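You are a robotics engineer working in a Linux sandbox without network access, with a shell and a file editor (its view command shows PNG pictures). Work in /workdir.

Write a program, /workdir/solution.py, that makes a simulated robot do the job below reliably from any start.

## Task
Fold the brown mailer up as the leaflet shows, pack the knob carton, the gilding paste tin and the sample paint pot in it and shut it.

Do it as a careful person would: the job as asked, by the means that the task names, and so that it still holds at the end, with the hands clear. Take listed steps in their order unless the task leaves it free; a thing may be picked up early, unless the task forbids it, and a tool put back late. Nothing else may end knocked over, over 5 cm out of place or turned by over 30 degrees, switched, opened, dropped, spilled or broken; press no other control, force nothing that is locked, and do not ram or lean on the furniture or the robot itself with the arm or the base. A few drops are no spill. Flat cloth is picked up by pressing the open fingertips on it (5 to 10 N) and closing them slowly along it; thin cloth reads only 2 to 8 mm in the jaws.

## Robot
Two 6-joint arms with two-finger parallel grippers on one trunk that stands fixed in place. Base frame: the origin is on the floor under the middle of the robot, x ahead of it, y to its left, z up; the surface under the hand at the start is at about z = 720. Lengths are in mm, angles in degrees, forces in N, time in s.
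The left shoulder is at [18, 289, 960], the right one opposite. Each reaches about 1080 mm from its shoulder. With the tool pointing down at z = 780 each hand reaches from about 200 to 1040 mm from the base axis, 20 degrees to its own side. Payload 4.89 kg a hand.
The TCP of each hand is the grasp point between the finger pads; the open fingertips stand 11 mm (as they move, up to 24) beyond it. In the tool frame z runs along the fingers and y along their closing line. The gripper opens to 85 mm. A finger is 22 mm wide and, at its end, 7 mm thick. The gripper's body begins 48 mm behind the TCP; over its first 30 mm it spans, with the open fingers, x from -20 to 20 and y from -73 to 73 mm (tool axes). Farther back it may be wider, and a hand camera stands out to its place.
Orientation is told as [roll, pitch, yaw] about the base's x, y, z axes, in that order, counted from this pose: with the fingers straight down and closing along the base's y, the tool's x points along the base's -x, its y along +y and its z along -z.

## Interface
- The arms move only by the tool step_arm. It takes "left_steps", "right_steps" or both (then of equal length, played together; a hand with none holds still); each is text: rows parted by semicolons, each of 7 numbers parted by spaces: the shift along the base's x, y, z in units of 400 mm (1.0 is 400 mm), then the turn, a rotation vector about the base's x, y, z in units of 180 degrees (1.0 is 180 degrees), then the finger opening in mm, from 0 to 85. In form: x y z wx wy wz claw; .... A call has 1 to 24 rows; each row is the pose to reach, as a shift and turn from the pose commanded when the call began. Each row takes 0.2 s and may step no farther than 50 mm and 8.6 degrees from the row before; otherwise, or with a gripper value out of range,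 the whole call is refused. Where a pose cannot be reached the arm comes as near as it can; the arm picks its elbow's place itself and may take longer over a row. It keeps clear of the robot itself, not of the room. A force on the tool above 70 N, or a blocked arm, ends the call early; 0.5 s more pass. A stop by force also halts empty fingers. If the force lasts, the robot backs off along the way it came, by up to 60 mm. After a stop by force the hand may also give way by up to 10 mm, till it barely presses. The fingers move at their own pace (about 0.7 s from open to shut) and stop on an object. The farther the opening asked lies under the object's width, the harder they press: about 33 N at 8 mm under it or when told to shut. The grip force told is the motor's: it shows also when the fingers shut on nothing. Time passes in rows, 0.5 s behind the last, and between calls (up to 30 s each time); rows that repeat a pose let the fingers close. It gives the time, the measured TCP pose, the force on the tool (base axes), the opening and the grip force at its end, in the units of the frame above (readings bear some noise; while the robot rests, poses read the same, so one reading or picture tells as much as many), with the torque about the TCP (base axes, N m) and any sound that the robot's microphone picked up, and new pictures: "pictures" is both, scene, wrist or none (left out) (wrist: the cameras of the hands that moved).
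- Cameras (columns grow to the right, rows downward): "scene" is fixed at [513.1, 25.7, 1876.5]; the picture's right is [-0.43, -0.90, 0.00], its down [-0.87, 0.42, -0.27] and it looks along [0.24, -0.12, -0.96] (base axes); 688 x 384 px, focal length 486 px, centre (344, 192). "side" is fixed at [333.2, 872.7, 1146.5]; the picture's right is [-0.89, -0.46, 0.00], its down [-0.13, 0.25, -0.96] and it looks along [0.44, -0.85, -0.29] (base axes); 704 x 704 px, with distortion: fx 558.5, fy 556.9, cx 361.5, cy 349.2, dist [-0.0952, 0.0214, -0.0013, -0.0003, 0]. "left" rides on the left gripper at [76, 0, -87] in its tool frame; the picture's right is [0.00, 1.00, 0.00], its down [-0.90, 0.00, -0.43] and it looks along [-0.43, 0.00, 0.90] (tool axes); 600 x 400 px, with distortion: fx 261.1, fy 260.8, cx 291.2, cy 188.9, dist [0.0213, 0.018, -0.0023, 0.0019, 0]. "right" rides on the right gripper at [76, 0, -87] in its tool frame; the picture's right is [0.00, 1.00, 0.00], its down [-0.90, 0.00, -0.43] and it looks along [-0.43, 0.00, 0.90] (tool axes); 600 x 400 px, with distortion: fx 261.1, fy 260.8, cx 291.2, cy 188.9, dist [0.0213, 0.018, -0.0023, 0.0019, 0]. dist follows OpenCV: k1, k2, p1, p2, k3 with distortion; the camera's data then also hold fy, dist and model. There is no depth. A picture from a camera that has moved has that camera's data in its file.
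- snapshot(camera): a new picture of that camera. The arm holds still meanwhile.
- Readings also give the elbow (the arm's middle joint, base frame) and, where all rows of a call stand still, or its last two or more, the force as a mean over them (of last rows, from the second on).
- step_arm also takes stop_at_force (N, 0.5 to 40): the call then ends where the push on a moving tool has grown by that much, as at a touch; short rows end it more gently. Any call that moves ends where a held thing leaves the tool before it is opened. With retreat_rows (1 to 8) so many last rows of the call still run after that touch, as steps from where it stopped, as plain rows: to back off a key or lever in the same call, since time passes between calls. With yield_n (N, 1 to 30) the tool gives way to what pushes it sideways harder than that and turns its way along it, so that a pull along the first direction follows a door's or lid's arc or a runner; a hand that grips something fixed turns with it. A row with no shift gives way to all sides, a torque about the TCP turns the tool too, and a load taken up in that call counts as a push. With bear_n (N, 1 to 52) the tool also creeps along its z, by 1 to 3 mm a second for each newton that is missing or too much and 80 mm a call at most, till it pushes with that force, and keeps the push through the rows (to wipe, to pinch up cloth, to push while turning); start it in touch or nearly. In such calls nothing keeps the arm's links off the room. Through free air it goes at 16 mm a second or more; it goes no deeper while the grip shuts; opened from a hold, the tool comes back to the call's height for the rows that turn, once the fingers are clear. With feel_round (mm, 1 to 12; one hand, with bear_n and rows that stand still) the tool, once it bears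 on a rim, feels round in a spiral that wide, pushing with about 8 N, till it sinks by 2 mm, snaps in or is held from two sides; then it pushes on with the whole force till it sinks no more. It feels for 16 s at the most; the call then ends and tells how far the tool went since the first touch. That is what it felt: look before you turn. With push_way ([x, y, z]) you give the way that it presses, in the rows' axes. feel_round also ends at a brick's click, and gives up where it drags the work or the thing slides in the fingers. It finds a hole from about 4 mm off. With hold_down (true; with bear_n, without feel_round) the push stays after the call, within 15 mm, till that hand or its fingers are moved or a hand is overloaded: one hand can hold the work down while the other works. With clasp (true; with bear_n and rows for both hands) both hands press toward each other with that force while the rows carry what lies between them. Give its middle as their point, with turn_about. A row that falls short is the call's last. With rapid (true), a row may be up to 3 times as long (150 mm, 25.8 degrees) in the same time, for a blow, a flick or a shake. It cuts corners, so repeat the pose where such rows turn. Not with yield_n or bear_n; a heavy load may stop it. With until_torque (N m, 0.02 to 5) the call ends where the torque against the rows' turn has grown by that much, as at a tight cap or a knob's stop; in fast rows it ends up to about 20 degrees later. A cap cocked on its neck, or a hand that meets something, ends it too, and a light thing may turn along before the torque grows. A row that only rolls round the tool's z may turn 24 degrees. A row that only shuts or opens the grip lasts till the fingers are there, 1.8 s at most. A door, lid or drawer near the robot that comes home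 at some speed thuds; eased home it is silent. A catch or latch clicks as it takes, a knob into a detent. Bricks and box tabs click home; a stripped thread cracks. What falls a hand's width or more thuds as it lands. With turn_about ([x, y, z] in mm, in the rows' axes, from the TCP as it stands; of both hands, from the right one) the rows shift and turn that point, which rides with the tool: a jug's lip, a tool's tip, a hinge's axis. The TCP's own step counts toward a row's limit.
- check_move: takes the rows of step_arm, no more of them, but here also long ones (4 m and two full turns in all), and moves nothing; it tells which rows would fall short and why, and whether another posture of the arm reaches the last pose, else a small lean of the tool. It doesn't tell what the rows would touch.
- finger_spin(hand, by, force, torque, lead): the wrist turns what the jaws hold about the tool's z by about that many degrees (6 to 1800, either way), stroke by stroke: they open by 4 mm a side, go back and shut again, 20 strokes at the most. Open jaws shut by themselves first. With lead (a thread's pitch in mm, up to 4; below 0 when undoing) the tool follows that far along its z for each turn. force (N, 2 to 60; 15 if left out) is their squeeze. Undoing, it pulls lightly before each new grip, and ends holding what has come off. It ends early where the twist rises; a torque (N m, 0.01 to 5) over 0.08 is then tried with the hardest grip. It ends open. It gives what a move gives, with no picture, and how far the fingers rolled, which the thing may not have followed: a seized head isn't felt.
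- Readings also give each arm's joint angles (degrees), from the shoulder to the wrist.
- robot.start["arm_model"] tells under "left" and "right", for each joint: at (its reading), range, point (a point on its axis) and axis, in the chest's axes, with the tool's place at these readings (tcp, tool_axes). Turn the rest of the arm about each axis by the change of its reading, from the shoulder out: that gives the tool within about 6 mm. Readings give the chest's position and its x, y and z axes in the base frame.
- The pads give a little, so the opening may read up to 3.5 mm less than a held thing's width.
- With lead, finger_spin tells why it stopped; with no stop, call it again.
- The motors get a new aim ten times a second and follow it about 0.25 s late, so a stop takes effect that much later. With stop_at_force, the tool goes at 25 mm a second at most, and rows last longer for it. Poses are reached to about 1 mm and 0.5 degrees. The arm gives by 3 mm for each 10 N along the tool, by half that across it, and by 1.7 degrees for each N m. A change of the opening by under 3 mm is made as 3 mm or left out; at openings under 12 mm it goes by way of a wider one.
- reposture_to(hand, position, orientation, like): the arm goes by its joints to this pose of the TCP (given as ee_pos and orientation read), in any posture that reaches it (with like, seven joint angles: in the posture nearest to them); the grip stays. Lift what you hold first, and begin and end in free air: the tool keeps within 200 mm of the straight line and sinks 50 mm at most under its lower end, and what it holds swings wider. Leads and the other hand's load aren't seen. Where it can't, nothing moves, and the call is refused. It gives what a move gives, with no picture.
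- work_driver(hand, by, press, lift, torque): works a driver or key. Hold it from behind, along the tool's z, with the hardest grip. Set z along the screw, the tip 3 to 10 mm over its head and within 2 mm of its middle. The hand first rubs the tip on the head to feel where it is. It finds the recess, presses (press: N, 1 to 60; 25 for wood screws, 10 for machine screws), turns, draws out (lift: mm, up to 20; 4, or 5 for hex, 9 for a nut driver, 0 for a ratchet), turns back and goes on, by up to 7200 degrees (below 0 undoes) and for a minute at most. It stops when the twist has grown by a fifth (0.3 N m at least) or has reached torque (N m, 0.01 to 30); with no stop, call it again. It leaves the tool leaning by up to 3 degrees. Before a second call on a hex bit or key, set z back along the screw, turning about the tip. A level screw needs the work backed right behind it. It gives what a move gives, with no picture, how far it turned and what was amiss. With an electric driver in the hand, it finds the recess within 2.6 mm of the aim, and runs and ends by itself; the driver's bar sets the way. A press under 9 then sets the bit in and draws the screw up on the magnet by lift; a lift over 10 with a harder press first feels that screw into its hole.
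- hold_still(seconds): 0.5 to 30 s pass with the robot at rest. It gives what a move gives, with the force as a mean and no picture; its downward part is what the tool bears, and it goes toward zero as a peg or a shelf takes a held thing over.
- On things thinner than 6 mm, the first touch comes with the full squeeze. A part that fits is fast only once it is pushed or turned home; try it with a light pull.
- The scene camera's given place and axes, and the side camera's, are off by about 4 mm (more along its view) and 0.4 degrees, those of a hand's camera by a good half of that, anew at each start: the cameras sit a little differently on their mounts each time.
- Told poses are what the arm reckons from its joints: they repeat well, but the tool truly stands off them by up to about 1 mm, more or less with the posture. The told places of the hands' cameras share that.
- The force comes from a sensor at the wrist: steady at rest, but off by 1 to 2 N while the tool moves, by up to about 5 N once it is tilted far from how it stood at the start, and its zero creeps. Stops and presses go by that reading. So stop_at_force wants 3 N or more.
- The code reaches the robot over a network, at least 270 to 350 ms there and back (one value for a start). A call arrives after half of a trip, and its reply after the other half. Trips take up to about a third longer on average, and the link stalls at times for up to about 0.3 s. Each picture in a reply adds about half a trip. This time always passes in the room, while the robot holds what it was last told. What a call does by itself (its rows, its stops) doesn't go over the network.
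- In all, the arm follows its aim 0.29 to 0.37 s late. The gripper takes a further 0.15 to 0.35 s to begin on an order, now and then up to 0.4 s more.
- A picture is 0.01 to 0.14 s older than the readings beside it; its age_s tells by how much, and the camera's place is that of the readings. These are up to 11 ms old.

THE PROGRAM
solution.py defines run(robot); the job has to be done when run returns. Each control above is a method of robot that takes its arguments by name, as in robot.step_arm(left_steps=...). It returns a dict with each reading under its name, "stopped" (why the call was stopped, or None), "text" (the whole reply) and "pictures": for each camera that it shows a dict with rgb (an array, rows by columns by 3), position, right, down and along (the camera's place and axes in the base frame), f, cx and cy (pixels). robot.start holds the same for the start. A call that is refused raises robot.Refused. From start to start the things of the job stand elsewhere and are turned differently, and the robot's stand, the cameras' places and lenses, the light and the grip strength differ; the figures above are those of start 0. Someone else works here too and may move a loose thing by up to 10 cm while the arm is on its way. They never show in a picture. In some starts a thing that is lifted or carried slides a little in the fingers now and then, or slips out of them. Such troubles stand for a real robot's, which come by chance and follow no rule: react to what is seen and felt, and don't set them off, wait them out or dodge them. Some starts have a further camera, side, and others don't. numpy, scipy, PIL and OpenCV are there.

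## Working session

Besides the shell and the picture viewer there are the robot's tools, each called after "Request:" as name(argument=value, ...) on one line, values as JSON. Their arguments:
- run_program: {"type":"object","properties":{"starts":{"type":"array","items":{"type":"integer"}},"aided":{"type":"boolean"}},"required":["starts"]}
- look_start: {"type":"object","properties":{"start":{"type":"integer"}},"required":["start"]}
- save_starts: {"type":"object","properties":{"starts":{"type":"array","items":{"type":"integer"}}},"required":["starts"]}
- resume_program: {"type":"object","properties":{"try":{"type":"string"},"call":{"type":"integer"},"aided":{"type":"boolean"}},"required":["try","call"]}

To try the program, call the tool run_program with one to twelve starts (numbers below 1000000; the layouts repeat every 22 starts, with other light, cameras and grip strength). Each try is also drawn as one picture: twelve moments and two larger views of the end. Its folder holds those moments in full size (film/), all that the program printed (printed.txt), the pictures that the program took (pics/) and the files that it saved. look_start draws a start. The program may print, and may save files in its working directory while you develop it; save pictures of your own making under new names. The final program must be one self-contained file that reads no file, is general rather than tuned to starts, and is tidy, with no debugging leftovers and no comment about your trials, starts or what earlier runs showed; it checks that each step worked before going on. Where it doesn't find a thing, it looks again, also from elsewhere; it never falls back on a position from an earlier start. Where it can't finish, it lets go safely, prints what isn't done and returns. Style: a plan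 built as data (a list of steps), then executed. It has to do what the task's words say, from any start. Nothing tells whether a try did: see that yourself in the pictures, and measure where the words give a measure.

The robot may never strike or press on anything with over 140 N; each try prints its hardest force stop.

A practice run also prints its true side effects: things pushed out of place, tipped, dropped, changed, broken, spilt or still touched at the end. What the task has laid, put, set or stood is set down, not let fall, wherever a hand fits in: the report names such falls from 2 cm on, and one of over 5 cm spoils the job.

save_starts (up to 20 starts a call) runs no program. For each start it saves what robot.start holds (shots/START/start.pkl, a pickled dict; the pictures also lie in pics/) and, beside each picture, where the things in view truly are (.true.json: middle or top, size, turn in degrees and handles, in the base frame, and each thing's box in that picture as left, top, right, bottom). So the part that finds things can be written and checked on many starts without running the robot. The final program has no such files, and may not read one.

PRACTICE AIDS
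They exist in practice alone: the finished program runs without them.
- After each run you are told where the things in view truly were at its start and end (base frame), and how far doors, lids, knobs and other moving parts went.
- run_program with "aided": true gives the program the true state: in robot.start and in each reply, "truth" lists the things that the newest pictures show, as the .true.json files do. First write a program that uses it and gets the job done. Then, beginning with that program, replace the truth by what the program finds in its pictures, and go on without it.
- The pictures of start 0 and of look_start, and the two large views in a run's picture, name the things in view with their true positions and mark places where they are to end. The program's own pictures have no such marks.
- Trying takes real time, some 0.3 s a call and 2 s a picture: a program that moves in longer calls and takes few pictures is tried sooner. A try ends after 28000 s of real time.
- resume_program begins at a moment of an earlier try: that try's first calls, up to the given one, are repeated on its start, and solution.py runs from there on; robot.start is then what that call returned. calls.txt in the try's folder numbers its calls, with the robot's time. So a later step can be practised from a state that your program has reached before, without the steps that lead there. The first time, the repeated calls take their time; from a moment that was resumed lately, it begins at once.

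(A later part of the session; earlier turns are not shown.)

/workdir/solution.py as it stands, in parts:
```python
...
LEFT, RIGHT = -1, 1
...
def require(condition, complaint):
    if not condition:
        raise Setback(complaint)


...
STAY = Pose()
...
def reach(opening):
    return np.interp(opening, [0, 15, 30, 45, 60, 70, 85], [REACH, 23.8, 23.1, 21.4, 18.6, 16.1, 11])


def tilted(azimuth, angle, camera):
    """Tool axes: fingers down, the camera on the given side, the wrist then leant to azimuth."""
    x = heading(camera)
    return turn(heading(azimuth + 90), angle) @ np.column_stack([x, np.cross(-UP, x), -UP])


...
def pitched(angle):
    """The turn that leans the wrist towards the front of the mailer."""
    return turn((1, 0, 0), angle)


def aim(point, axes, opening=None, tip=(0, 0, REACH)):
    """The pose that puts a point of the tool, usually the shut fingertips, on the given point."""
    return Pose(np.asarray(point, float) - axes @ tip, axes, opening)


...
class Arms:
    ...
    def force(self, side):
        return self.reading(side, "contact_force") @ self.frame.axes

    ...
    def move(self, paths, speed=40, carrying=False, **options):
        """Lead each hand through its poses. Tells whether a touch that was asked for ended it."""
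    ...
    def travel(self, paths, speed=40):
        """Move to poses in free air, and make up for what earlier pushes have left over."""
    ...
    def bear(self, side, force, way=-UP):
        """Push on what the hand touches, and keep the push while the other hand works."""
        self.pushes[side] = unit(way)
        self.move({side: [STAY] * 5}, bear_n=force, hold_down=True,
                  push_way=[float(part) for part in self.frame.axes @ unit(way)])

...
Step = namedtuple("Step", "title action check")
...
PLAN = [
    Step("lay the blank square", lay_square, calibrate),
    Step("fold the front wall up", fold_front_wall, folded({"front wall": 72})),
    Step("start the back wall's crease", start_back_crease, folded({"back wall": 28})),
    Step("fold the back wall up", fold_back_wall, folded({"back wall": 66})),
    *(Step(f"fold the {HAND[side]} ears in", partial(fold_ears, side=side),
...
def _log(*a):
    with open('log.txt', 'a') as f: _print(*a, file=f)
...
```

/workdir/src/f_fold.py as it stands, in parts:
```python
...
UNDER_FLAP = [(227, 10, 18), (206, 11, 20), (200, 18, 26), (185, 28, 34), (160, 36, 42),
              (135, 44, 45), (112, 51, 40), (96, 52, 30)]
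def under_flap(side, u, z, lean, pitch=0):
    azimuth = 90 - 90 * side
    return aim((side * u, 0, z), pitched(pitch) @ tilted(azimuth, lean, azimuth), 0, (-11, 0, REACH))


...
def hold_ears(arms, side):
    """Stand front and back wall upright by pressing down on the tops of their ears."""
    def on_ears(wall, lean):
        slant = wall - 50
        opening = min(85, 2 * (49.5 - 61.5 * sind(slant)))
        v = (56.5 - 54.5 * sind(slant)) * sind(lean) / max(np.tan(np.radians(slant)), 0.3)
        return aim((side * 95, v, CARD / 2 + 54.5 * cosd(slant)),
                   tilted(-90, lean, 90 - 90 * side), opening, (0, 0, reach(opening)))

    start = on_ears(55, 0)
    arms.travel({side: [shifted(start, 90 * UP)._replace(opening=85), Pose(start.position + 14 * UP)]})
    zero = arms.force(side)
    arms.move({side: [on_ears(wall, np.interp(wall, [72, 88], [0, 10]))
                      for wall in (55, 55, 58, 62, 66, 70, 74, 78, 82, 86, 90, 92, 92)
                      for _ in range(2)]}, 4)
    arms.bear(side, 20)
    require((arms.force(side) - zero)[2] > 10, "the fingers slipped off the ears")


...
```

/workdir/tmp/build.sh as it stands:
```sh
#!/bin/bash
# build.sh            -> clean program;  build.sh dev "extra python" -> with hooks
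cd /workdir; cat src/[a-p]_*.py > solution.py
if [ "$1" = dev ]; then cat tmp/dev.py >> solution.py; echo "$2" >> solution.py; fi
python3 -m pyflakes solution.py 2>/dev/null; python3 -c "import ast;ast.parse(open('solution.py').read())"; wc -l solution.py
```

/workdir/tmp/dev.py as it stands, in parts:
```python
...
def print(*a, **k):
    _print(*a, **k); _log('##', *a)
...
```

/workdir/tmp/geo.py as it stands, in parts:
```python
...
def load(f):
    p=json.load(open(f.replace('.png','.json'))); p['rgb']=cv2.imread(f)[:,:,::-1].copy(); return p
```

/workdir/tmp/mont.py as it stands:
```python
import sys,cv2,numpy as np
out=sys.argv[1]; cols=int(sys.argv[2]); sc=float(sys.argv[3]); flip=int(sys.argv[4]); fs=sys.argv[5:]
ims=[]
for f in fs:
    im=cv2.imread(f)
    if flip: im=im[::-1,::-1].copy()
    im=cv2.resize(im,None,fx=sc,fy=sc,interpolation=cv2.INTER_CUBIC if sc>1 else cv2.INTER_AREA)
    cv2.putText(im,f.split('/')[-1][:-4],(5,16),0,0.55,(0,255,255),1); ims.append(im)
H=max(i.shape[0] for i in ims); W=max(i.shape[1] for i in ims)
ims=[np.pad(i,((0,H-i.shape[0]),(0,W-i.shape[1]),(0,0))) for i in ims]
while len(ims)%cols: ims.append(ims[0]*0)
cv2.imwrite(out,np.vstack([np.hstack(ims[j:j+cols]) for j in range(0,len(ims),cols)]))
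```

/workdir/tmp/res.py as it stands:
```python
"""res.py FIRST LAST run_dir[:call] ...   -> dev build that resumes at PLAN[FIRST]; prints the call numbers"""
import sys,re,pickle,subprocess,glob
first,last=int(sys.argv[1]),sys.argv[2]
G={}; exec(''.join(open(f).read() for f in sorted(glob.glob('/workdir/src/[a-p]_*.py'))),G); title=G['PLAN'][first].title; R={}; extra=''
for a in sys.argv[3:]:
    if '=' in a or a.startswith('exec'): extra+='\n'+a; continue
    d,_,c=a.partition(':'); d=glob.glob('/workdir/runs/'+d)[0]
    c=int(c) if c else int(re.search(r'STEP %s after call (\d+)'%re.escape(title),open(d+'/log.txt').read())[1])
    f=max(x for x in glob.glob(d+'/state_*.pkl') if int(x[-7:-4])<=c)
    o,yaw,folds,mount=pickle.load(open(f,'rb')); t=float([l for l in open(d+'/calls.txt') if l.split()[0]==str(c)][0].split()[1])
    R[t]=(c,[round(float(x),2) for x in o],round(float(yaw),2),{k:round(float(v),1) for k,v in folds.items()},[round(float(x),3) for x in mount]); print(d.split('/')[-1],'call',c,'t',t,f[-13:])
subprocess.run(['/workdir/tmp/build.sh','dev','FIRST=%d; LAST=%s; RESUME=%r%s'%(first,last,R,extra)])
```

```bash
cd /workdir && awk '/STEP roll the left/{f=1} f' runs/053_start3/log.txt | cut -c1-260 | head -60
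```

```text
STEP roll the left wall in after call 130
## roll the left wall in
131 t333/635 r [94.   0.2 81.1] F[ 0. -1.  0.] w85.1/0  | [-1.  -0.6] 0.2 fw=64 bw=57 liw=22 rfe=85 rbe=84 row=48 riw=22
132 t340/647 r [95.4  0.3 70.1] F[ 1. -2.  9.] w18.8/0  | [-1.  -0.6] 0.2 fw=87 bw=88 liw=22 rfe=85 rbe=83 row=39 riw=22
133 t342/651 r [94.9 -0.3 69.8] F[-0. -1.  9.] w16.0/0  | [-1.  -0.6] 0.2 fw=87 bw=89 liw=22 rfe=85 rbe=84 row=37 riw=22
134 t344/655 r [95.1  0.9 67.9] F[ 1. -1. 18.] w16.3/0  | [-1.  -0.6] 0.2 fw=89 bw=91 liw=22 rfe=85 rbe=84 row=21 riw=22
135 t348/666 l [-232.1   -4.1   42.6] F[ 1. -0. -0.] w0.0/35  | [-1.  -0.6] 0.2 fw=90 bw=92 liw=22 rfe=86 rbe=84 row=15 riw=22
136 t351/673 l [-117.2   -4.3   66.8] F[-2. -0. -0.] w0.0/35  | [-0.9 -0.5] 0.2 lfe=90 lbe=90 low=90 liw=22 lw=-2 rfe=86 rbe=85 row=14
137 t357/688 l [-73.2  -6.5  89.5] F[-1. -0.  2.] w0.0/35  | [ 2.1 -0.6] 0.2 lfe=90 lbe=90 low=90 lwt=62 liw=30 lw=-3 rfe=89 rbe=88 row=27
138 t359/693 l [-82.7  -5.7  90.3] F[ 0. -0.  0.] w50.0/0  | [ 2.1 -0.6] 0.2 lfe=90 lbe=90 low=90 lwt=54 liw=32 lw=-3 rfe=89 rbe=88 row=27
139 t361/696 r [95.   0.5 65.4] F[-0. -0.  5.] w25.3/0  | [ 2.1 -0.6] 0.2 lfe=90 lbe=90 low=90 lwt=54 liw=32 rfe=88 rbe=88 row=27 riw=22
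140 t367/709 l [-90.6  -6.7  47.3] F[-1. -3.  7.] w9.1/20  | [-0.6 -1.2] -0.1 lfe=90 lbe=90 low=90 lwt=71 liw=109 rfe=84 rbe=84 row=27 riw=22
141 t368/712 l [-90.5  -6.7  47.3] F[-2. -3.  8.] w9.1/20  | [-0.6 -1.2] -0.1 lfe=90 lbe=90 low=90 lwt=71 liw=109 rfe=84 rbe=84 row=27 riw=22
142 t370/718 r [95.1  0.2 64.5] F[0. 1. 9.] w16.0/0  | [-0.6 -1.2] -0.1 lfe=90 lbe=90 low=90 lwt=71 liw=109 rfe=85 rbe=84 row=24 riw=22
143 t372/723 r [95.1  1.1 63.6] F[ 1. -0. 16.] w16.3/0  | [-0.6 -1.2] -0.1 lfe=90 lbe=90 low=90 lwt=71 liw=109 rfe=85 rbe=84 row=20 riw=22
144 t376/733 l [-88.9  -6.4  45.5] F[-2. -2.  9.] w15.2/43  heard: click, click | [-0.6 -1.2] -0.1 lfe=90 lbe=90 low=90 lwt=80 liw=100 rfe=85 rbe=85 row=19 riw=22
145 t377/737 l [-89.3  -6.1  41.3] F[ 0. -0.  0.] w40.1/0  | [-0.6 -1.2] -0.1 lfe=90 lbe=90 low=90 lwt=80 liw=99 rfe=85 rbe=85 row=19 riw=22
146 t380/742 l [-89.2  -5.2  92.9] F[ 0. -1.  1.] w0.0/36  | [-0.6 -1.2] -0.1 lfe=90 lbe=90 low=90 lwt=80 liw=99 rfe=85 rbe=85 row=20
147 t382/747 l [-88.7  -5.6  85.6] F[-1. -7. 29.] w0.0/35  | [-0.6 -1.2] -0.1 lfe=90 lbe=90 low=90 lwt=92 liw=88 rfe=85 rbe=85 row=20
148 t384/752 l [-90.1 -15.6 121.7] F[-0. -1. -1.] w0.0/36  | [-0.6 -1.2] -0.1 lfe=90 low=90 lwt=92 liw=88 rfe=85 rbe=85 row=20 riw=22
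149 t390/763 r [95.4  0.3 60. ] F[-0. -0.  9.] w38.0/0  | [-0.6 -1.2] -0.1 lfe=90 low=90 lwt=91 liw=88 rfe=84 rbe=84 row=26 riw=22
150 t392/766 r [ 96.2 -13.  124.1] F[-0. -0.  0.] w35.5/0  | [-0.8 -2.2] -0.8 lfe=90 lbe=90 low=90 lwt=91 liw=88 rfe=84 rbe=84 riw=22
151 t396/772 l [-259.1  -39.8  170.2] F[ 0.  0. -1.] w0.0/36 r [259.7 -40.1 171. ] F[-0. -0.  0.] w0.0/36  | [-0.6 -1.9] -0.4 lfe=90 low=90 lwt=91 liw=88 rfe=84 rbe=84 row=26 riw=22
152 t399/775 r [  0.1 -20.1 250.3] F[ 0. -0.  0.] w0.0/36  | [-0.6 -1.8] -0.4 fw=90 bw=90 lfe=90 lbe=90 low=90 lwt=91 liw=88
153 snapshot right
154 t402/780 r [260.6 -40.  170. ] F[-0. -0.  0.] w0.0/36  | [-1.   0.3] 0.3 lfe=90 lbe=90 low=90 lwt=91 liw=88 rfe=84 row=26 riw=22
   LOOK look c154 [560.    1.6] -90.0 share 0.94 fw=95 bw=89 lfe=94 lbe=87 low=90 lwt=25 liw=11 rfe=93 rbe=89 row=29 rwt=9 riw=10
   TRUE err [ 1.1 -0.4] -0.36 fw=90 bw=90 lfe=90 lbe=90 low=90 lwt=91 liw=88
##   check failed: not folded far enough: left wall top, left inner wall
## roll the left wall in
155 t406/784 r [ 95.1   1.4 132.5] F[ 1. -1.  1.] w85.1/0 row 13 (right): F passed its limit at 70 N ( | [-0.5  1.3] 1.0 fw=90 bw=90 rfe=84 rbe=84 row=26 riw=22
##   setback: a hand was stopped: stopped in row 13 (right hand): the force on the tool passed its limit at 70 N (the readings are from after the stop); the commanded pose is now the measured one
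156 t408/788 l [-259.7  -41.2  240.3] F[-0.  1. -1.] w0.0/35  | [-0.5  1.3] 1.0 fw=90 bw=90 lwt=91 rfe=84 rbe=84 row=26 riw=22
157 t410/790 r [ 95.5   0.8 202.3] F[ 0. -1. -0.] w85.1/0  | [-0.5  1.3] 1.0 fw=90 bw=90 rfe=84 rbe=84 row=26 riw=22
158 t414/796 l [-259.9  -40.2  170.1] F[0. 0. 0.] w0.0/36 r [260.1 -39.6 170.1] F[ 1. -1.  0.] w0.0/36  | [-0.4  1.3] 0.9 lfe=90 lbe=90 low=90 lwt=91 liw=88 rfe=84 row=26 riw=22
159 t416/799 r [ -0.8 -19.6 250.1] F[ 0. -1. -0.] w0.0/36  | [-0.3  1.3] 0.9 fw=90 bw=90 lfe=90 lbe=90 low=90 lwt=91 liw=88
160 snapshot right
161 t420/804 r [259.9 -39.2 169.7] F[-0. -1. -0.] w0.0/36  | [-1.4  0.5] -0.1 lfe=90 low=90 lwt=91 liw=88 rfe=84 rbe=84 row=26 riw=22
   LOOK look c161 [560.9   0.6] -89.0 share 0.92 fw=94 bw=89 lfe=94 lbe=87 low=90 lwt=21 liw=11 rfe=93 rbe=90 row=28 rwt=9 riw=11
   TRUE err [ 1.4 -0.5] 0.06 fw=90 bw=90 lfe=90 lbe=90 low=90 lwt=91 liw=88
##   check failed: not folded far enough: left wall top, left inner wall
## roll the left wall in
162 t423/809 r [94.8  5.4 91.3] F[ 5.  3. 23.] w85.7/1  | [-1.4 21.9] 0.2 fw=91 bw=84 l=76 lfe=90 rfe=84 rbe=84 row=25 riw=22 rw=6
163 t425/811 r [94.8  4.  90.9] F[ 6.  9. 38.] w85.7/1  | [-1.4 21.2] 0.1 fw=91 bw=84 l=77 lfe=90 rfe=84 rbe=84 row=22 riw=22 rw=6
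164 t436/836 r [93.   2.7 87. ] F[ 5. -1. 63.] w61.2/43  | [-4.7 15. ] -2.8 fw=91 bw=82 l=83 lfe=90 rfe=85 rbe=84 row=18 riw=22 rw=8
165 t438/841 r [93.2  1.7 86.9] F[ 6. -1. 64.] w61.2/43  | [-5.  14.6] -2.4 fw=91 bw=82 l=83 lfe=90 rfe=85 rbe=84 row=18 riw=22 rw=8
166 t440/846 r [93.2  2.1 88.8] F[-1. 13. 22.] w61.2/44  | [-4.8 13.9] -3.2 fw=91 bw=82 l=83 lfe=90 rfe=84 rbe=84 row=18 riw=22 rw=8
##   setback: the fingers slipped off the ears
167 t442/851 r [94.3 -2.8 81.5] F[ 3.  1. 10.] w85.7/0  | [-4.7 16.3] -3.1 fw=91 bw=82 l=82 lfe=90 rfe=84 rbe=84 row=22 riw=22
168 t444/855 l [-261.4  -37.1  240.2] F[-0. -0. -1.] w0.0/36  | [-4.7 16.3] -3.1 fw=91 bw=82 l=81 lfe=90 rfe=84 rbe=84 row=24 riw=22
169 t446/859 r [ 96.1 -19.6 165.3] F[-0. -1. -0.] w85.1/0  | [-4.4 29.9] 20.5 fw=90 bw=88 l=45 lw=-7 rfe=84 rbe=84 row=26 riw=22
170 t450/865 l [-260.3  -39.7  169.9] F[-0.  1. -0.] w0.0/36 r [259.8 -39.5 170. ] F[ 0. -0. -0.] w0.0/35  | [-4.3 29.9] 20.8 lfe=90 lbe=90 low=90 lwt=78 liw=101 lw=-7 rfe=84 row=26 riw=22
171 t453/868 r [ -0.2 -19.5 250.1] F[ 0. -1.  0.] w0.0/35  | [-4.2 29.8] 20.6 fw=90 bw=88 l=45 lfe=90 lbe=90 low=90 lwt=78 liw=101 lw=-7
172 snapshot right
173 t456/874 r [260.4 -39.5 169.6] F[-0. -1. -0.] w0.0/35  | [-1.2  0.9] -0.1 lbe=90 low=90 lwt=78 liw=101 lw=-7 rfe=84 rbe=84 row=26 riw=22
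   LOOK look c173 [590.3   3.9] -68.2 share 0.71 fw=86 bw=15 lfe=84 lbe=87 low=89 lwt=89 liw=90 rfe=92 rbe=90 row=27 rwt=8 riw=10
   TRUE err [ 1.2 -0.8] 0.24 fw=90 bw=88 l=45 lfe=90 lbe=90 low=90 lwt=78 liw=101 lw=-7
##   check failed: not folded far enough: back wall
## roll the left wall in
174 t460/879 r [95.1  1.3 82.4] F[-1.  0.  4.] w85.1/0  | [-1.3  1. ] -0.3 fw=90 bw=88 l=54 lw=-9 rfe=84 rbe=84 row=26 riw=22
```

```bash
cd /workdir && awk '/STEP roll the left/{f=1} f' runs/053_start5/log.txt | cut -c1-260 | head -34
```

```text
STEP roll the left wall in after call 129
## roll the left wall in
130 t326/616 r [94.6  0.2 80.8] F[-0. -1.  0.] w85.1/0  | [-0.  -0.3] -0.3 fw=63 bw=58 liw=21 rfe=84 rbe=84 row=48 riw=23
131 t333/628 r [94.4  3.  74.5] F[ 1. -2.  3.] w33.3/0 row 21 (right): the held thing left the tool | [-0.  -0.3] -0.3 fw=83 bw=80 liw=21 rfe=84 rbe=84 row=44 riw=23
132 t335/634 r [94.7  0.5 69. ] F[ 0. -1. 10.] w16.6/0  | [-0.  0.] -0.4 fw=86 bw=89 liw=21 rfe=84 rbe=84 row=37 riw=23
133 t337/638 r [94.2  1.1 67.7] F[ 2. -1. 19.] w17.8/0  | [-0.  0.] -0.4 fw=88 bw=91 liw=21 rfe=84 rbe=84 row=23 riw=23
134 t342/648 l [-232.3   -3.1   42.6] F[-4. -0. -1.] w0.0/29  | [-0.  0.] -0.4 fw=89 bw=92 liw=21 rfe=84 rbe=85 row=14 riw=23
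135 t345/655 l [-117.7   -3.5   66.6] F[-4. -1. -1.] w0.0/26  | [-0.1  0. ] -0.3 lfe=89 lbe=89 low=87 liw=21 lw=-2 rfe=85 rbe=85 row=13
136 t351/670 l [-77.3  -5.9  88.9] F[-14.  -0.   2.] w0.0/29  | [15.9  0.2] -0.3 lfe=92 lbe=95 low=91 lwt=46 liw=21 lw=-3 rfe=98 rbe=101 row=26
137 t353/675 l [-83.4  -4.8  90.4] F[-2.  1.  1.] w50.7/0  | [20.5  0.1] -0.3 lfe=92 lbe=92 low=90 lwt=35 liw=24 lw=-4 rfe=105 rbe=108 row=26
138 t354/679 r [94.6 -0.4 61. ] F[-1. -1.  4.] w26.6/0  | [20.5  0.1] -0.3 lfe=90 lbe=90 low=90 lwt=35 liw=25 rfe=105 rbe=108 row=26
139 t361/692 l [-84.9  -4.7  54.7] F[-1.  1.  4.] w40.7/4 row 24 (left): the held thing left the tool; | [17.5  0.1] -0.3 lfe=88 lbe=88 low=69 lwt=65 liw=51 rfe=101 rbe=105 row=26
140 t362/695 l [-85.   -4.6  54.7] F[10.  1. 22.] w34.8/15  | [17.5  0.1] -0.3 lfe=88 lbe=88 low=73 lwt=65 liw=52 rfe=101 rbe=105 row=26
141 t364/700 r [94.4 -0.9 61.7] F[ 1. -1.  6.] w18.9/1  | [17.2  0.2] -0.3 lfe=88 lbe=88 low=73 lwt=62 liw=55 rfe=84 rbe=104 row=27
142 t366/705 r [94.3  0.1 56.1] F[ 1. -1.  9.] w20.0/1  | [17.2  0.2] -0.3 lfe=88 lbe=88 low=73 lwt=61 liw=56 rfe=84 rbe=104 row=27
143 t368/711 l [-83.8  -5.5  55.4] F[ 1. -1.  3.] w35.1/12 row 6 (left): the held thing left the tool;  | [16.9  0.5] -0.3 lfe=88 lbe=90 low=77 lwt=34 liw=88 rfe=84 rbe=104 row=27
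144 t370/715 l [-83.2  -5.6  56.8] F[ 3. -2.  4.] w35.1/11 row 4 (left): the held thing left the tool;  | [16.9  0.5] -0.3 lfe=88 lbe=89 low=78 lwt=30 liw=93 rfe=84 rbe=104 row=27
145 t372/718 l [-83.1  -5.7  56.5] F[ 3. -1.  3.] w35.1/11 row 3 (left): the held thing left the tool;  | [16.9  0.5] -0.3 lfe=88 lbe=89 low=78 lwt=30 liw=94 rfe=84 rbe=104 row=27
146 t373/722 l [-82.8  -5.7  56.4] F[ 1. -1.  4.] w35.1/11 row 2 (left): the held thing left the tool;  | [16.9  0.5] -0.3 lfe=88 lbe=89 low=79 lwt=29 liw=95 rfe=84 rbe=104 row=27
147 t375/726 l [-82.6  -5.7  55.9] F[ 1. -1.  4.] w35.1/11 row 2 (left): the held thing left the tool;  | [16.9  0.5] -0.3 lfe=88 lbe=89 low=79 lwt=29 liw=95 rfe=84 rbe=103 row=27
148 t377/730 l [-82.4  -5.7  55.6] F[ 2. -1.  3.] w35.1/11 row 2 (left): the held thing left the tool;  | [16.9  0.5] -0.3 lfe=88 lbe=89 low=79 lwt=30 liw=94 rfe=84 rbe=103 row=27
149 t379/734 l [-82.2  -5.7  55.4] F[ 3. -2.  4.] w35.1/11 row 2 (left): the held thing left the tool;  | [16.9  0.5] -0.3 lfe=88 lbe=89 low=79 lwt=30 liw=95 rfe=84 rbe=103 row=27
150 t380/738 l [-82.2  -5.4  54.9] F[ 3. -1.  4.] w35.1/11 row 2 (left): the held thing left the tool;  | [16.9  0.5] -0.3 lfe=88 lbe=89 low=80 lwt=30 liw=96 rfe=84 rbe=103 row=27
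151 t382/742 l [-82.1  -5.3  54.7] F[ 3. -1.  3.] w35.1/11 row 2 (left): the held thing left the tool;  | [16.9  0.5] -0.3 lfe=88 lbe=89 low=80 lwt=30 liw=96 rfe=84 rbe=103 row=27
152 t384/745 l [-81.9  -5.2  54.4] F[3. 1. 1.] w35.1/11 row 2 (left): the held thing left the tool;  | [16.9  0.5] -0.3 lfe=88 lbe=89 low=80 lwt=30 liw=96 rfe=84 rbe=103 row=27
153 t385/749 l [-82.1  -5.   54.3] F[ 5. -1.  2.] w35.1/10 row 2 (left): the held thing left the tool;  | [16.9  0.8] 0.0 lfe=88 lbe=89 low=80 lwt=32 liw=94 rfe=84 rbe=103 row=27
154 t387/753 l [-82.3  -4.7  54.3] F[ 5. -1.  2.] w35.1/10 row 2 (left): the held thing left the tool;  | [16.6  0.8] 0.0 lfe=88 lbe=89 low=80 lwt=32 liw=95 rfe=84 rbe=103 row=27
155 t389/757 l [-82.1  -4.3  54.1] F[ 4. -1.  2.] w35.1/10 row 2 (left): the held thing left the tool;  | [16.6  0.8] 0.0 lfe=88 lbe=89 low=81 lwt=32 liw=95 rfe=84 rbe=103 row=27
156 t390/760 l [-82.1  -4.2  54.3] F[ 4. -1.  1.] w35.1/10 row 2 (left): the held thing left the tool;  | [16.6  0.8] 0.0 lfe=88 lbe=89 low=80 lwt=34 liw=93 rfe=84 rbe=103 row=27
157 t392/763 l [-82.3  -4.3  54.5] F[4. 1. 1.] w35.1/10 row 2 (left): the held thing left the tool;  | [16.6  0.8] 0.0 lfe=88 lbe=89 low=80 lwt=35 liw=92 rfe=84 rbe=103 row=27
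158 t393/766 l [-82.7  -4.3  54.6] F[ 4. -1.  1.] w35.1/10 row 2 (left): the held thing left the tool;  | [16.6  0.8] 0.0 lfe=88 lbe=89 low=81 lwt=34 liw=92 rfe=84 rbe=103 row=27
159 t395/768 l [-82.9  -4.   54.9] F[ 3. -0.  1.] w35.1/9 row 2 (left): the held thing left the tool;  | [16.6  0.8] 0.0 lfe=88 lbe=89 low=80 lwt=36 liw=90 rfe=84 rbe=103 row=27
160 t396/771 l [-83.5  -3.9  55.1] F[3. 1. 0.] w35.1/10 row 2 (left): the held thing left the tool;  | [16.6  0.8] 0.0 lfe=88 lbe=89 low=81 lwt=36 liw=91 rfe=84 rbe=103 row=27
161 t398/774 l [-83.6  -3.9  54.9] F[ 4. -1.  1.] w35.1/9 row 2 (left): the held thing left the tool;  | [16.6  0.8] 0.0 lfe=88 lbe=89 low=81 lwt=36 liw=92 rfe=84 rbe=103 row=27
```

```bash
cd /workdir && python3 - <<'E'
import re
p='src/f_fold.py'; s=open(p).read()
s=s.replace('''    arms.bear(side, 20)
    require((arms.force(side) - zero)[2] > 10, "the fingers slipped off the ears")''','''    arms.bear(side, 40)
    require((arms.force(side) - zero)[2] > 20, "the fingers slipped off the ears")''')
open(p,'w').write(s)
E
cat > tmp/x1.py <<'E'
def _probe(job):
    side=LEFT; arms=job.arms
    def astride(u, z, opening, lean):
        axes = pitched(15) @ tilted(0, side * lean, -90)
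        return aim((side * u, 0, z), axes, opening, (0, side * opening / 2, reach(opening)))
    hold_ears(arms,-side)
    arms.travel({side: [under_flap(side, 240, 90, 30, 15), under_flap(side, 210, 30, 34, 15)]})
    arms.move({side: [under_flap(side, *row, 15) for row in UNDER_FLAP[3:]]}, 14)
    rows=[(107, 52, 0, 25), (103, 68, 0, 18), (100, 75, 0, 10), (96,74,0,8),(92,73.5,0,5),(89, 73, 0, 3), (86, 68, 0, 0),
          (83, 62, 0, 0), (82, 58, 0, 0), (78, 62, 0, 0), (68, 69, 0, 0), (58, 70, 50, 0)]
    for row in rows:
        _log('row',row); arms.move({side:[astride(*row),STAY,STAY]},8)
PLAN[8]=Step('probe',_probe,lambda job:None)
E
python3 tmp/res.py 8 9 053_start5 053_start3 "exec(r'''$(cat tmp/x1.py)''')"; tail -25 solution.py | cut -c1-200
```

```text
1318 solution.py
053_start5 call 129 t 322.4 state_129.pkl
053_start3 call 130 t 329.5 state_130.pkl
_carry=carry_out
def carry_out(job,step):
    _log('STEP',step.title,'after call',job.arms.robot.n)
    _carry(job,step)
    if step.check is calibrate: _compare('calib',job); _log('   mount',np.round(job.mount,2))
_run=run
def run(robot):
    PLAN[:]=PLAN[FIRST:LAST]
    spy=_Spy(robot); _run(spy); AFTER(_JOB); _print('sim %.0f real %.0f calls %d'%(spy.time,_time.time()-_T0,spy.n))
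RESUME=None; FIRST=0; LAST=None
def AFTER(job): pass
FIRST=8; LAST=9; RESUME={322.4: (129, [547.63, 2.53, 720.0], -88.17, {'front wall': 64.3, 'back wall': 58.9, 'lid': 0.0, 'tuck': 0.0, 'left front ear': 96.2, 'left back ear': 85.3, 'left outer wall': 
exec(r'''def _probe(job):
    side=LEFT; arms=job.arms
    def astride(u, z, opening, lean):
        axes = pitched(15) @ tilted(0, side * lean, -90)
        return aim((side * u, 0, z), axes, opening, (0, side * opening / 2, reach(opening)))
    hold_ears(arms,-side)
    arms.travel({side: [under_flap(side, 240, 90, 30, 15), under_flap(side, 210, 30, 34, 15)]})
    arms.move({side: [under_flap(side, *row, 15) for row in UNDER_FLAP[3:]]}, 14)
    rows=[(107, 52, 0, 25), (103, 68, 0, 18), (100, 75, 0, 10), (96,74,0,8),(92,73.5,0,5),(89, 73, 0, 3), (86, 68, 0, 0),
          (83, 62, 0, 0), (82, 58, 0, 0), (78, 62, 0, 0), (68, 69, 0, 0), (58, 70, 50, 0)]
    for row in rows:
        _log('row',row); arms.move({side:[astride(*row),STAY,STAY]},8)
PLAN[8]=Step('probe',_probe,lambda job:None)''')
```

Request:
resume_program(try="053_start5", call=129, aided=true)

```text
start 5: the program ran to its end; ended at 372 s after 18 calls; force stops 0; side effects: order box right back ear is still touched; order box right front ear is still touched; picture: runs/054_start5/film.png
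truly, at the start (base frame, mm): brown mailer middle [692.0, -116.0, 721.0], turned -83.0 degrees; knob carton middle [680.0, -465.0, 743.0], turned -98.0 degrees; brown mailer inside top [696.0, -116.0, 723.0], turned -83.0 degrees; gilding paste tin middle [764.0, -477.0, 739.0], turned -98.0 degrees; sample paint pot middle [848.0, -489.0, 745.0], turned -98.0 degrees; brown mailer left outer wall middle [678.0, 6.0, 721.0], turned to -0.0 degrees (shut 90.0, open 0.0); brown mailer left front ear middle [595.0, -12.0, 721.0], turned to -0.0 degrees (shut 90.0, open 0.0); brown mailer left wall top middle [674.0, 38.0, 721.0], turned to 0.0 degrees (shut 90.0, open 0.0); brown mailer left inner wall middle [671.0, 69.0, 721.0], turned to 0.0 degrees (shut 90.0, open 0.0); brown mailer left back ear middle [762.0, 7.0, 721.0], turned to 0.0 degrees (shut 90.0, open 0.0); brown mailer front wall middle [607.0, -126.0, 721.0], turned to 0.0 degrees (shut 90.0, open 0.0); brown mailer back wall middle [777.0, -106.0, 721.0], turned to -0.0 degrees (shut 90.0, open 0.0); brown mailer left lid wing middle [849.0, 6.0, 721.0], turned to 0.0 degrees (shut 90.0, open 0.0); brown mailer right front ear middle [621.0, -240.0, 721.0], turned to -0.0 degrees (shut 90.0, open 0.0); brown mailer lid middle [860.0, -97.0, 721.0], turned to -0.0 degrees (shut 90.0, open 0.0); brown mailer right outer wall middle [706.0, -238.0, 721.0], turned to -0.0 degrees (shut 90.0, open 0.0)
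truly, at the end (base frame, mm): brown mailer middle [548.0, 3.0, 722.0], turned -89.0 degrees; knob carton middle [680.0, -465.0, 743.0], turned -98.0 degrees; brown mailer inside top [552.0, 3.0, 723.0], turned -89.0 degrees; gilding paste tin middle [764.0, -477.0, 739.0], turned -98.0 degrees; sample paint pot middle [848.0, -489.0, 745.0], turned -98.0 degrees; brown mailer left wall top middle [546.0, 92.0, 781.0], turned to 61.2 degrees (shut 90.0, open 0.0); brown mailer left inner wall middle [547.0, 61.0, 782.0], turned to 30.8 degrees (shut 90.0, open 0.0); brown mailer right back ear middle [581.0, -89.0, 748.0], turned to 84.8 degrees (shut 90.0, open 0.0); brown mailer right front ear middle [520.0, -90.0, 748.0], turned to 85.2 degrees (shut 90.0, open 0.0); brown mailer left outer wall middle [546.0, 96.0, 751.0], turned to 90.4 degrees (shut 90.0, open 0.0); brown mailer right outer wall middle [551.0, -120.0, 724.0], turned to 4.4 degrees (shut 90.0, open 0.0); brown mailer left front ear middle [515.0, 92.0, 748.0], turned to 90.0 degrees (shut 90.0, open 0.0); brown mailer left back ear middle [577.0, 93.0, 749.0], turned to 90.0 degrees (shut 90.0, open 0.0); brown mailer left lid wing middle [603.0, 107.0, 836.0], turned to -3.0 degrees (shut 90.0, open 0.0); brown mailer right lid wing middle [608.0, -99.0, 835.0], turned to -0.3 degrees (shut 90.0, open 0.0); brown mailer right wall top middle [552.0, -152.0, 726.0], turned to 1.1 degrees (shut 90.0, open 0.0)
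truly, parts that move: brown mailer left outer wall turns from 90 (shut) to 0 (open) degrees: -0 at the start, -0.1 to 98.4 on the way, 90.4 at the end; brown mailer left front ear turns from 90 (shut) to 0 (open) degrees: -0 at the start, -0 to 165.8 on the way, 90 at the end; brown mailer left wall top turns from 90 (shut) to 0 (open) degrees: 0 at the start, -0.2 to 63.7 on the way, 61.2 at the end; brown mailer left inner wall turns from 90 (shut) to 0 (open) degrees: 0 at the start, 0 to 48.1 on the way, 30.8 at the end; brown mailer left back ear turns from 90 (shut) to 0 (open) degrees: 0 at the start, -1.4 to 161.3 on the way, 90 at the end; brown mailer front wall turns from 90 (shut) to 0 (open) degrees: 0 at the start, 0 to 132.5 on the way, 92.5 at the end; brown mailer back wall turns from 90 (shut) to 0 (open) degrees: -0 at the start, -0 to 92.3 on the way, 92.3 at the end; brown mailer left lid wing turns from 90 (shut) to 0 (open) degrees: 0 at the start, -5.2 to 0.3 on the way, -3 at the end
probe
The mailer is folded, packed and shut.
sim 371 real 886 calls 147
```

```bash
cd /workdir && ls shots | head -30; python3 - <<'E'
import json,glob
for d in sorted(glob.glob('shots/*'),key=lambda s:int(s.split('/')[-1]) if s.split('/')[-1].isdigit() else 0):
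    f=glob.glob(d+'/pics/*scene*.true.json')
    if not f: continue
    T=json.load(open(f[0]))
    T=T if isinstance(T,list) else T.get('things',T)
    print(d,[(t['name'],[round(x) for x in t['centre']],[round(x) for x in t['size']],round(t.get('yaw',0))) for t in T if 'tee' in t['name'] or t['name']=='brown mailer'])
E
```

```text
0
1
10
11
12
13
14
15
16
17
18
19
2
20
21
3
4
5
6
7
8
9
shots/0 [('brown mailer', [739, -103, 721], [186, 113, 3], -107)]
shots/1 [('brown mailer', [780, -71, 722], [186, 113, 3], -138)]
shots/2 [('brown mailer', [743, -99, 721], [186, 113, 3], -105)]
shots/3 [('brown mailer', [692, -54, 721], [186, 113, 3], -98)]
shots/4 [('brown mailer', [711, -16, 721], [186, 113, 3], -94)]
shots/5 [('brown mailer', [692, -116, 721], [186, 113, 3], -83)]
shots/6 [('brown mailer', [714, -125, 721], [186, 113, 3], -65)]
shots/7 [('brown mailer', [750, -121, 721], [186, 113, 3], -68)]
shots/8 [('brown mailer', [703, -149, 721], [186, 113, 3], -129)]
shots/9 [('brown mailer', [771, -133, 721], [186, 113, 3], 23)]
shots/10 [('brown mailer', [795, -91, 721], [186, 113, 3], 33)]
shots/11 [('brown mailer', [791, -100, 721], [186, 113, 3], 37)]
shots/12 [('brown mailer', [672, -137, 722], [186, 113, 3], -103)]
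shots/13 [('brown mailer', [748, -110, 721], [186, 113, 3], -109)]
shots/14 [('brown mailer', [703, -149, 721], [186, 113, 3], -75)]
shots/15 [('brown mailer', [709, -88, 721], [186, 113, 3], -81)]
shots/16 [('brown mailer', [752, -119, 722], [186, 113, 3], -140)]
shots/17 [('brown mailer', [704, -192, 721], [186, 113, 3], -4)]
shots/18 [('brown mailer', [720, -116, 721], [186, 113, 3], -105)]
shots/19 [('brown mailer', [726, -104, 721], [186, 113, 3], -112)]
shots/20 [('brown mailer', [760, -118, 721], [186, 113, 3], -158)]
shots/21 [('brown mailer', [765, -80, 721], [186, 113, 3], -143)]
```

```bash
cd /workdir && cut -c1-230 runs/054_start5/log.txt
```

```text
STEP probe after call 129
## probe
130 t326/762 r [94.4 -0.  80.9] F[ 0. -0.  0.] w85.1/0  | [-0.  -0.3] -0.3 fw=63 bw=58 liw=21 rfe=84 rbe=84 row=48 riw=23
131 t337/786 r [94.2  0.4 70. ] F[ 2. -1.  7.] w19.6/0  | [-0.  -0.3] -0.3 fw=87 bw=88 liw=21 rfe=85 rbe=84 row=44 riw=23
132 t339/791 r [94.1 -0.  69.5] F[ 2. -0.  7.] w16.6/0  | [-0.  -0.3] -0.3 fw=87 bw=89 liw=21 rfe=85 rbe=84 row=39 riw=23
133 t341/797 r [93.9  1.1 61.1] F[ 4. -3. 31.] w20.0/3  | [-0.  -0.3] -0.3 fw=92 bw=92 l=-2 liw=21 rfe=84 rbe=84 riw=23
134 t346/813 l [-232.5   -3.4   42.9] F[-3. -1. -1.] w0.0/29  | [-0.  0.] -0.4 fw=92 bw=92 l=-2 liw=21 rfe=84 rbe=84 riw=23
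135 t349/822 l [-117.9   -3.2   67. ] F[-5.  0. -1.] w0.0/26  | [-0.1  0. ] -0.3 lfe=90 lbe=90 low=88 liw=21 lw=-4 rfe=84 rbe=84
row (107, 52, 0, 25)
136 t353/833 l [-117.2   -5.2   72.6] F[-2. -1. -1.] w0.0/29  | [-0.5  0.4] -0.6 lfe=90 lbe=89 low=85 liw=21 lw=-3 rfe=84 rbe=84
row (103, 68, 0, 18)
137 t355/838 l [-110.6   -6.1   89.9] F[-4. -0. -2.] w0.0/28  | [-0.5  0.4] -0.6 lfe=89 lbe=89 low=87 liw=21 lw=-4 rfe=85 rbe=84 row=2
row (100, 75, 0, 10)
138 t357/844 l [-104.3   -6.    97.6] F[-3.  1. -1.] w0.0/29  | [-0.5  0.4] -0.6 lfe=90 lbe=90 low=88 lwt=2 liw=23 lw=-4 rfe=85 rbe=84 row=2
row (96, 74, 0, 8)
139 t358/848 l [-100.2   -6.4   96.8] F[-3.  0. -0.] w0.0/29  | [-0.5  0.4] -0.6 lfe=90 lbe=90 low=90 lwt=4 liw=28 lw=-5 rfe=85 rbe=84 row=2
row (92, 73.5, 0, 5)
140 t360/853 l [-96.5  -6.4  96.7] F[-8.  0.  1.] w0.0/29  | [-0.5  0.4] -0.6 lfe=90 lbe=90 low=90 lwt=9 liw=30 lw=-5 rfe=85 rbe=84 row=2
row (89, 73, 0, 3)
141 t362/858 l [-93.6  -6.2  96.9] F[-11.  -0.   2.] w0.0/29  | [-0.5  0.4] -0.6 lfe=90 lbe=90 low=90 lwt=14 liw=33 lw=-5 rfe=85 rbe=84 row=2
row (86, 68, 0, 0)
142 t363/862 l [-89.7  -6.4  94.1] F[-12.  -1.   6.] w0.0/29  | [-0.1  0.4] -0.6 lfe=93 lbe=93 low=91 lwt=24 liw=34 lw=-5 rfe=85 rbe=85 row=2
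row (83, 62, 0, 0)
143 t365/867 l [-86.2  -6.   91.3] F[-11.  -2.  15.] w0.0/26  | [-0.1  0.7] -0.3 lfe=93 lbe=94 low=91 lwt=48 liw=33 lw=-4 rfe=85 rbe=85 row=2
row (82, 58, 0, 0)
144 t366/871 l [-84.5  -5.9  89.1] F[-10.  -3.  20.] w0.0/26  | [-0.1  0.7] -0.3 lfe=93 lbe=94 low=91 lwt=63 liw=29 lw=-3 rfe=85 rbe=85 row=4
row (78, 62, 0, 0)
145 t368/876 l [-79.2  -5.7  89. ] F[-4.  0.  8.] w0.0/27  | [-0.1  0.7] -0.3 lfe=93 lbe=93 low=90 lwt=64 liw=30 lw=-3 rfe=85 rbe=85 row=4
row (68, 69, 0, 0)
146 t370/881 l [-68.5  -6.2  91.7] F[-0.  0. -1.] w0.0/29  | [-0.1  0.7] -0.3 lfe=90 lbe=90 low=90 lwt=63 liw=31 lw=-3 rfe=85 rbe=85 row=4
row (58, 70, 50, 0)
147 t371/886 l [-83.6  -5.7  89.6] F[ 0.  0. -1.] w49.6/0  | [-0.1  0.7] -0.3 lfe=90 lbe=90 low=90 lwt=61 liw=31 lw=-3 rfe=85 rbe=85 row=4
## The mailer is folded, packed and shut.
```

```bash
cd /workdir && ls shots/12/pics; python3 tmp/mont.py tmp/m.png 4 0.62 0 $(for i in $(seq 0 21); do ls shots/$i/pics/*scene.png; done) && echo ok
```

```text
000_left.json
000_left.png
000_left.true.json
000_right.json
000_right.png
000_right.true.json
000_scene.json
000_scene.png
000_scene.true.json
000_side.json
000_side.png
000_side.true.json
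ok
```

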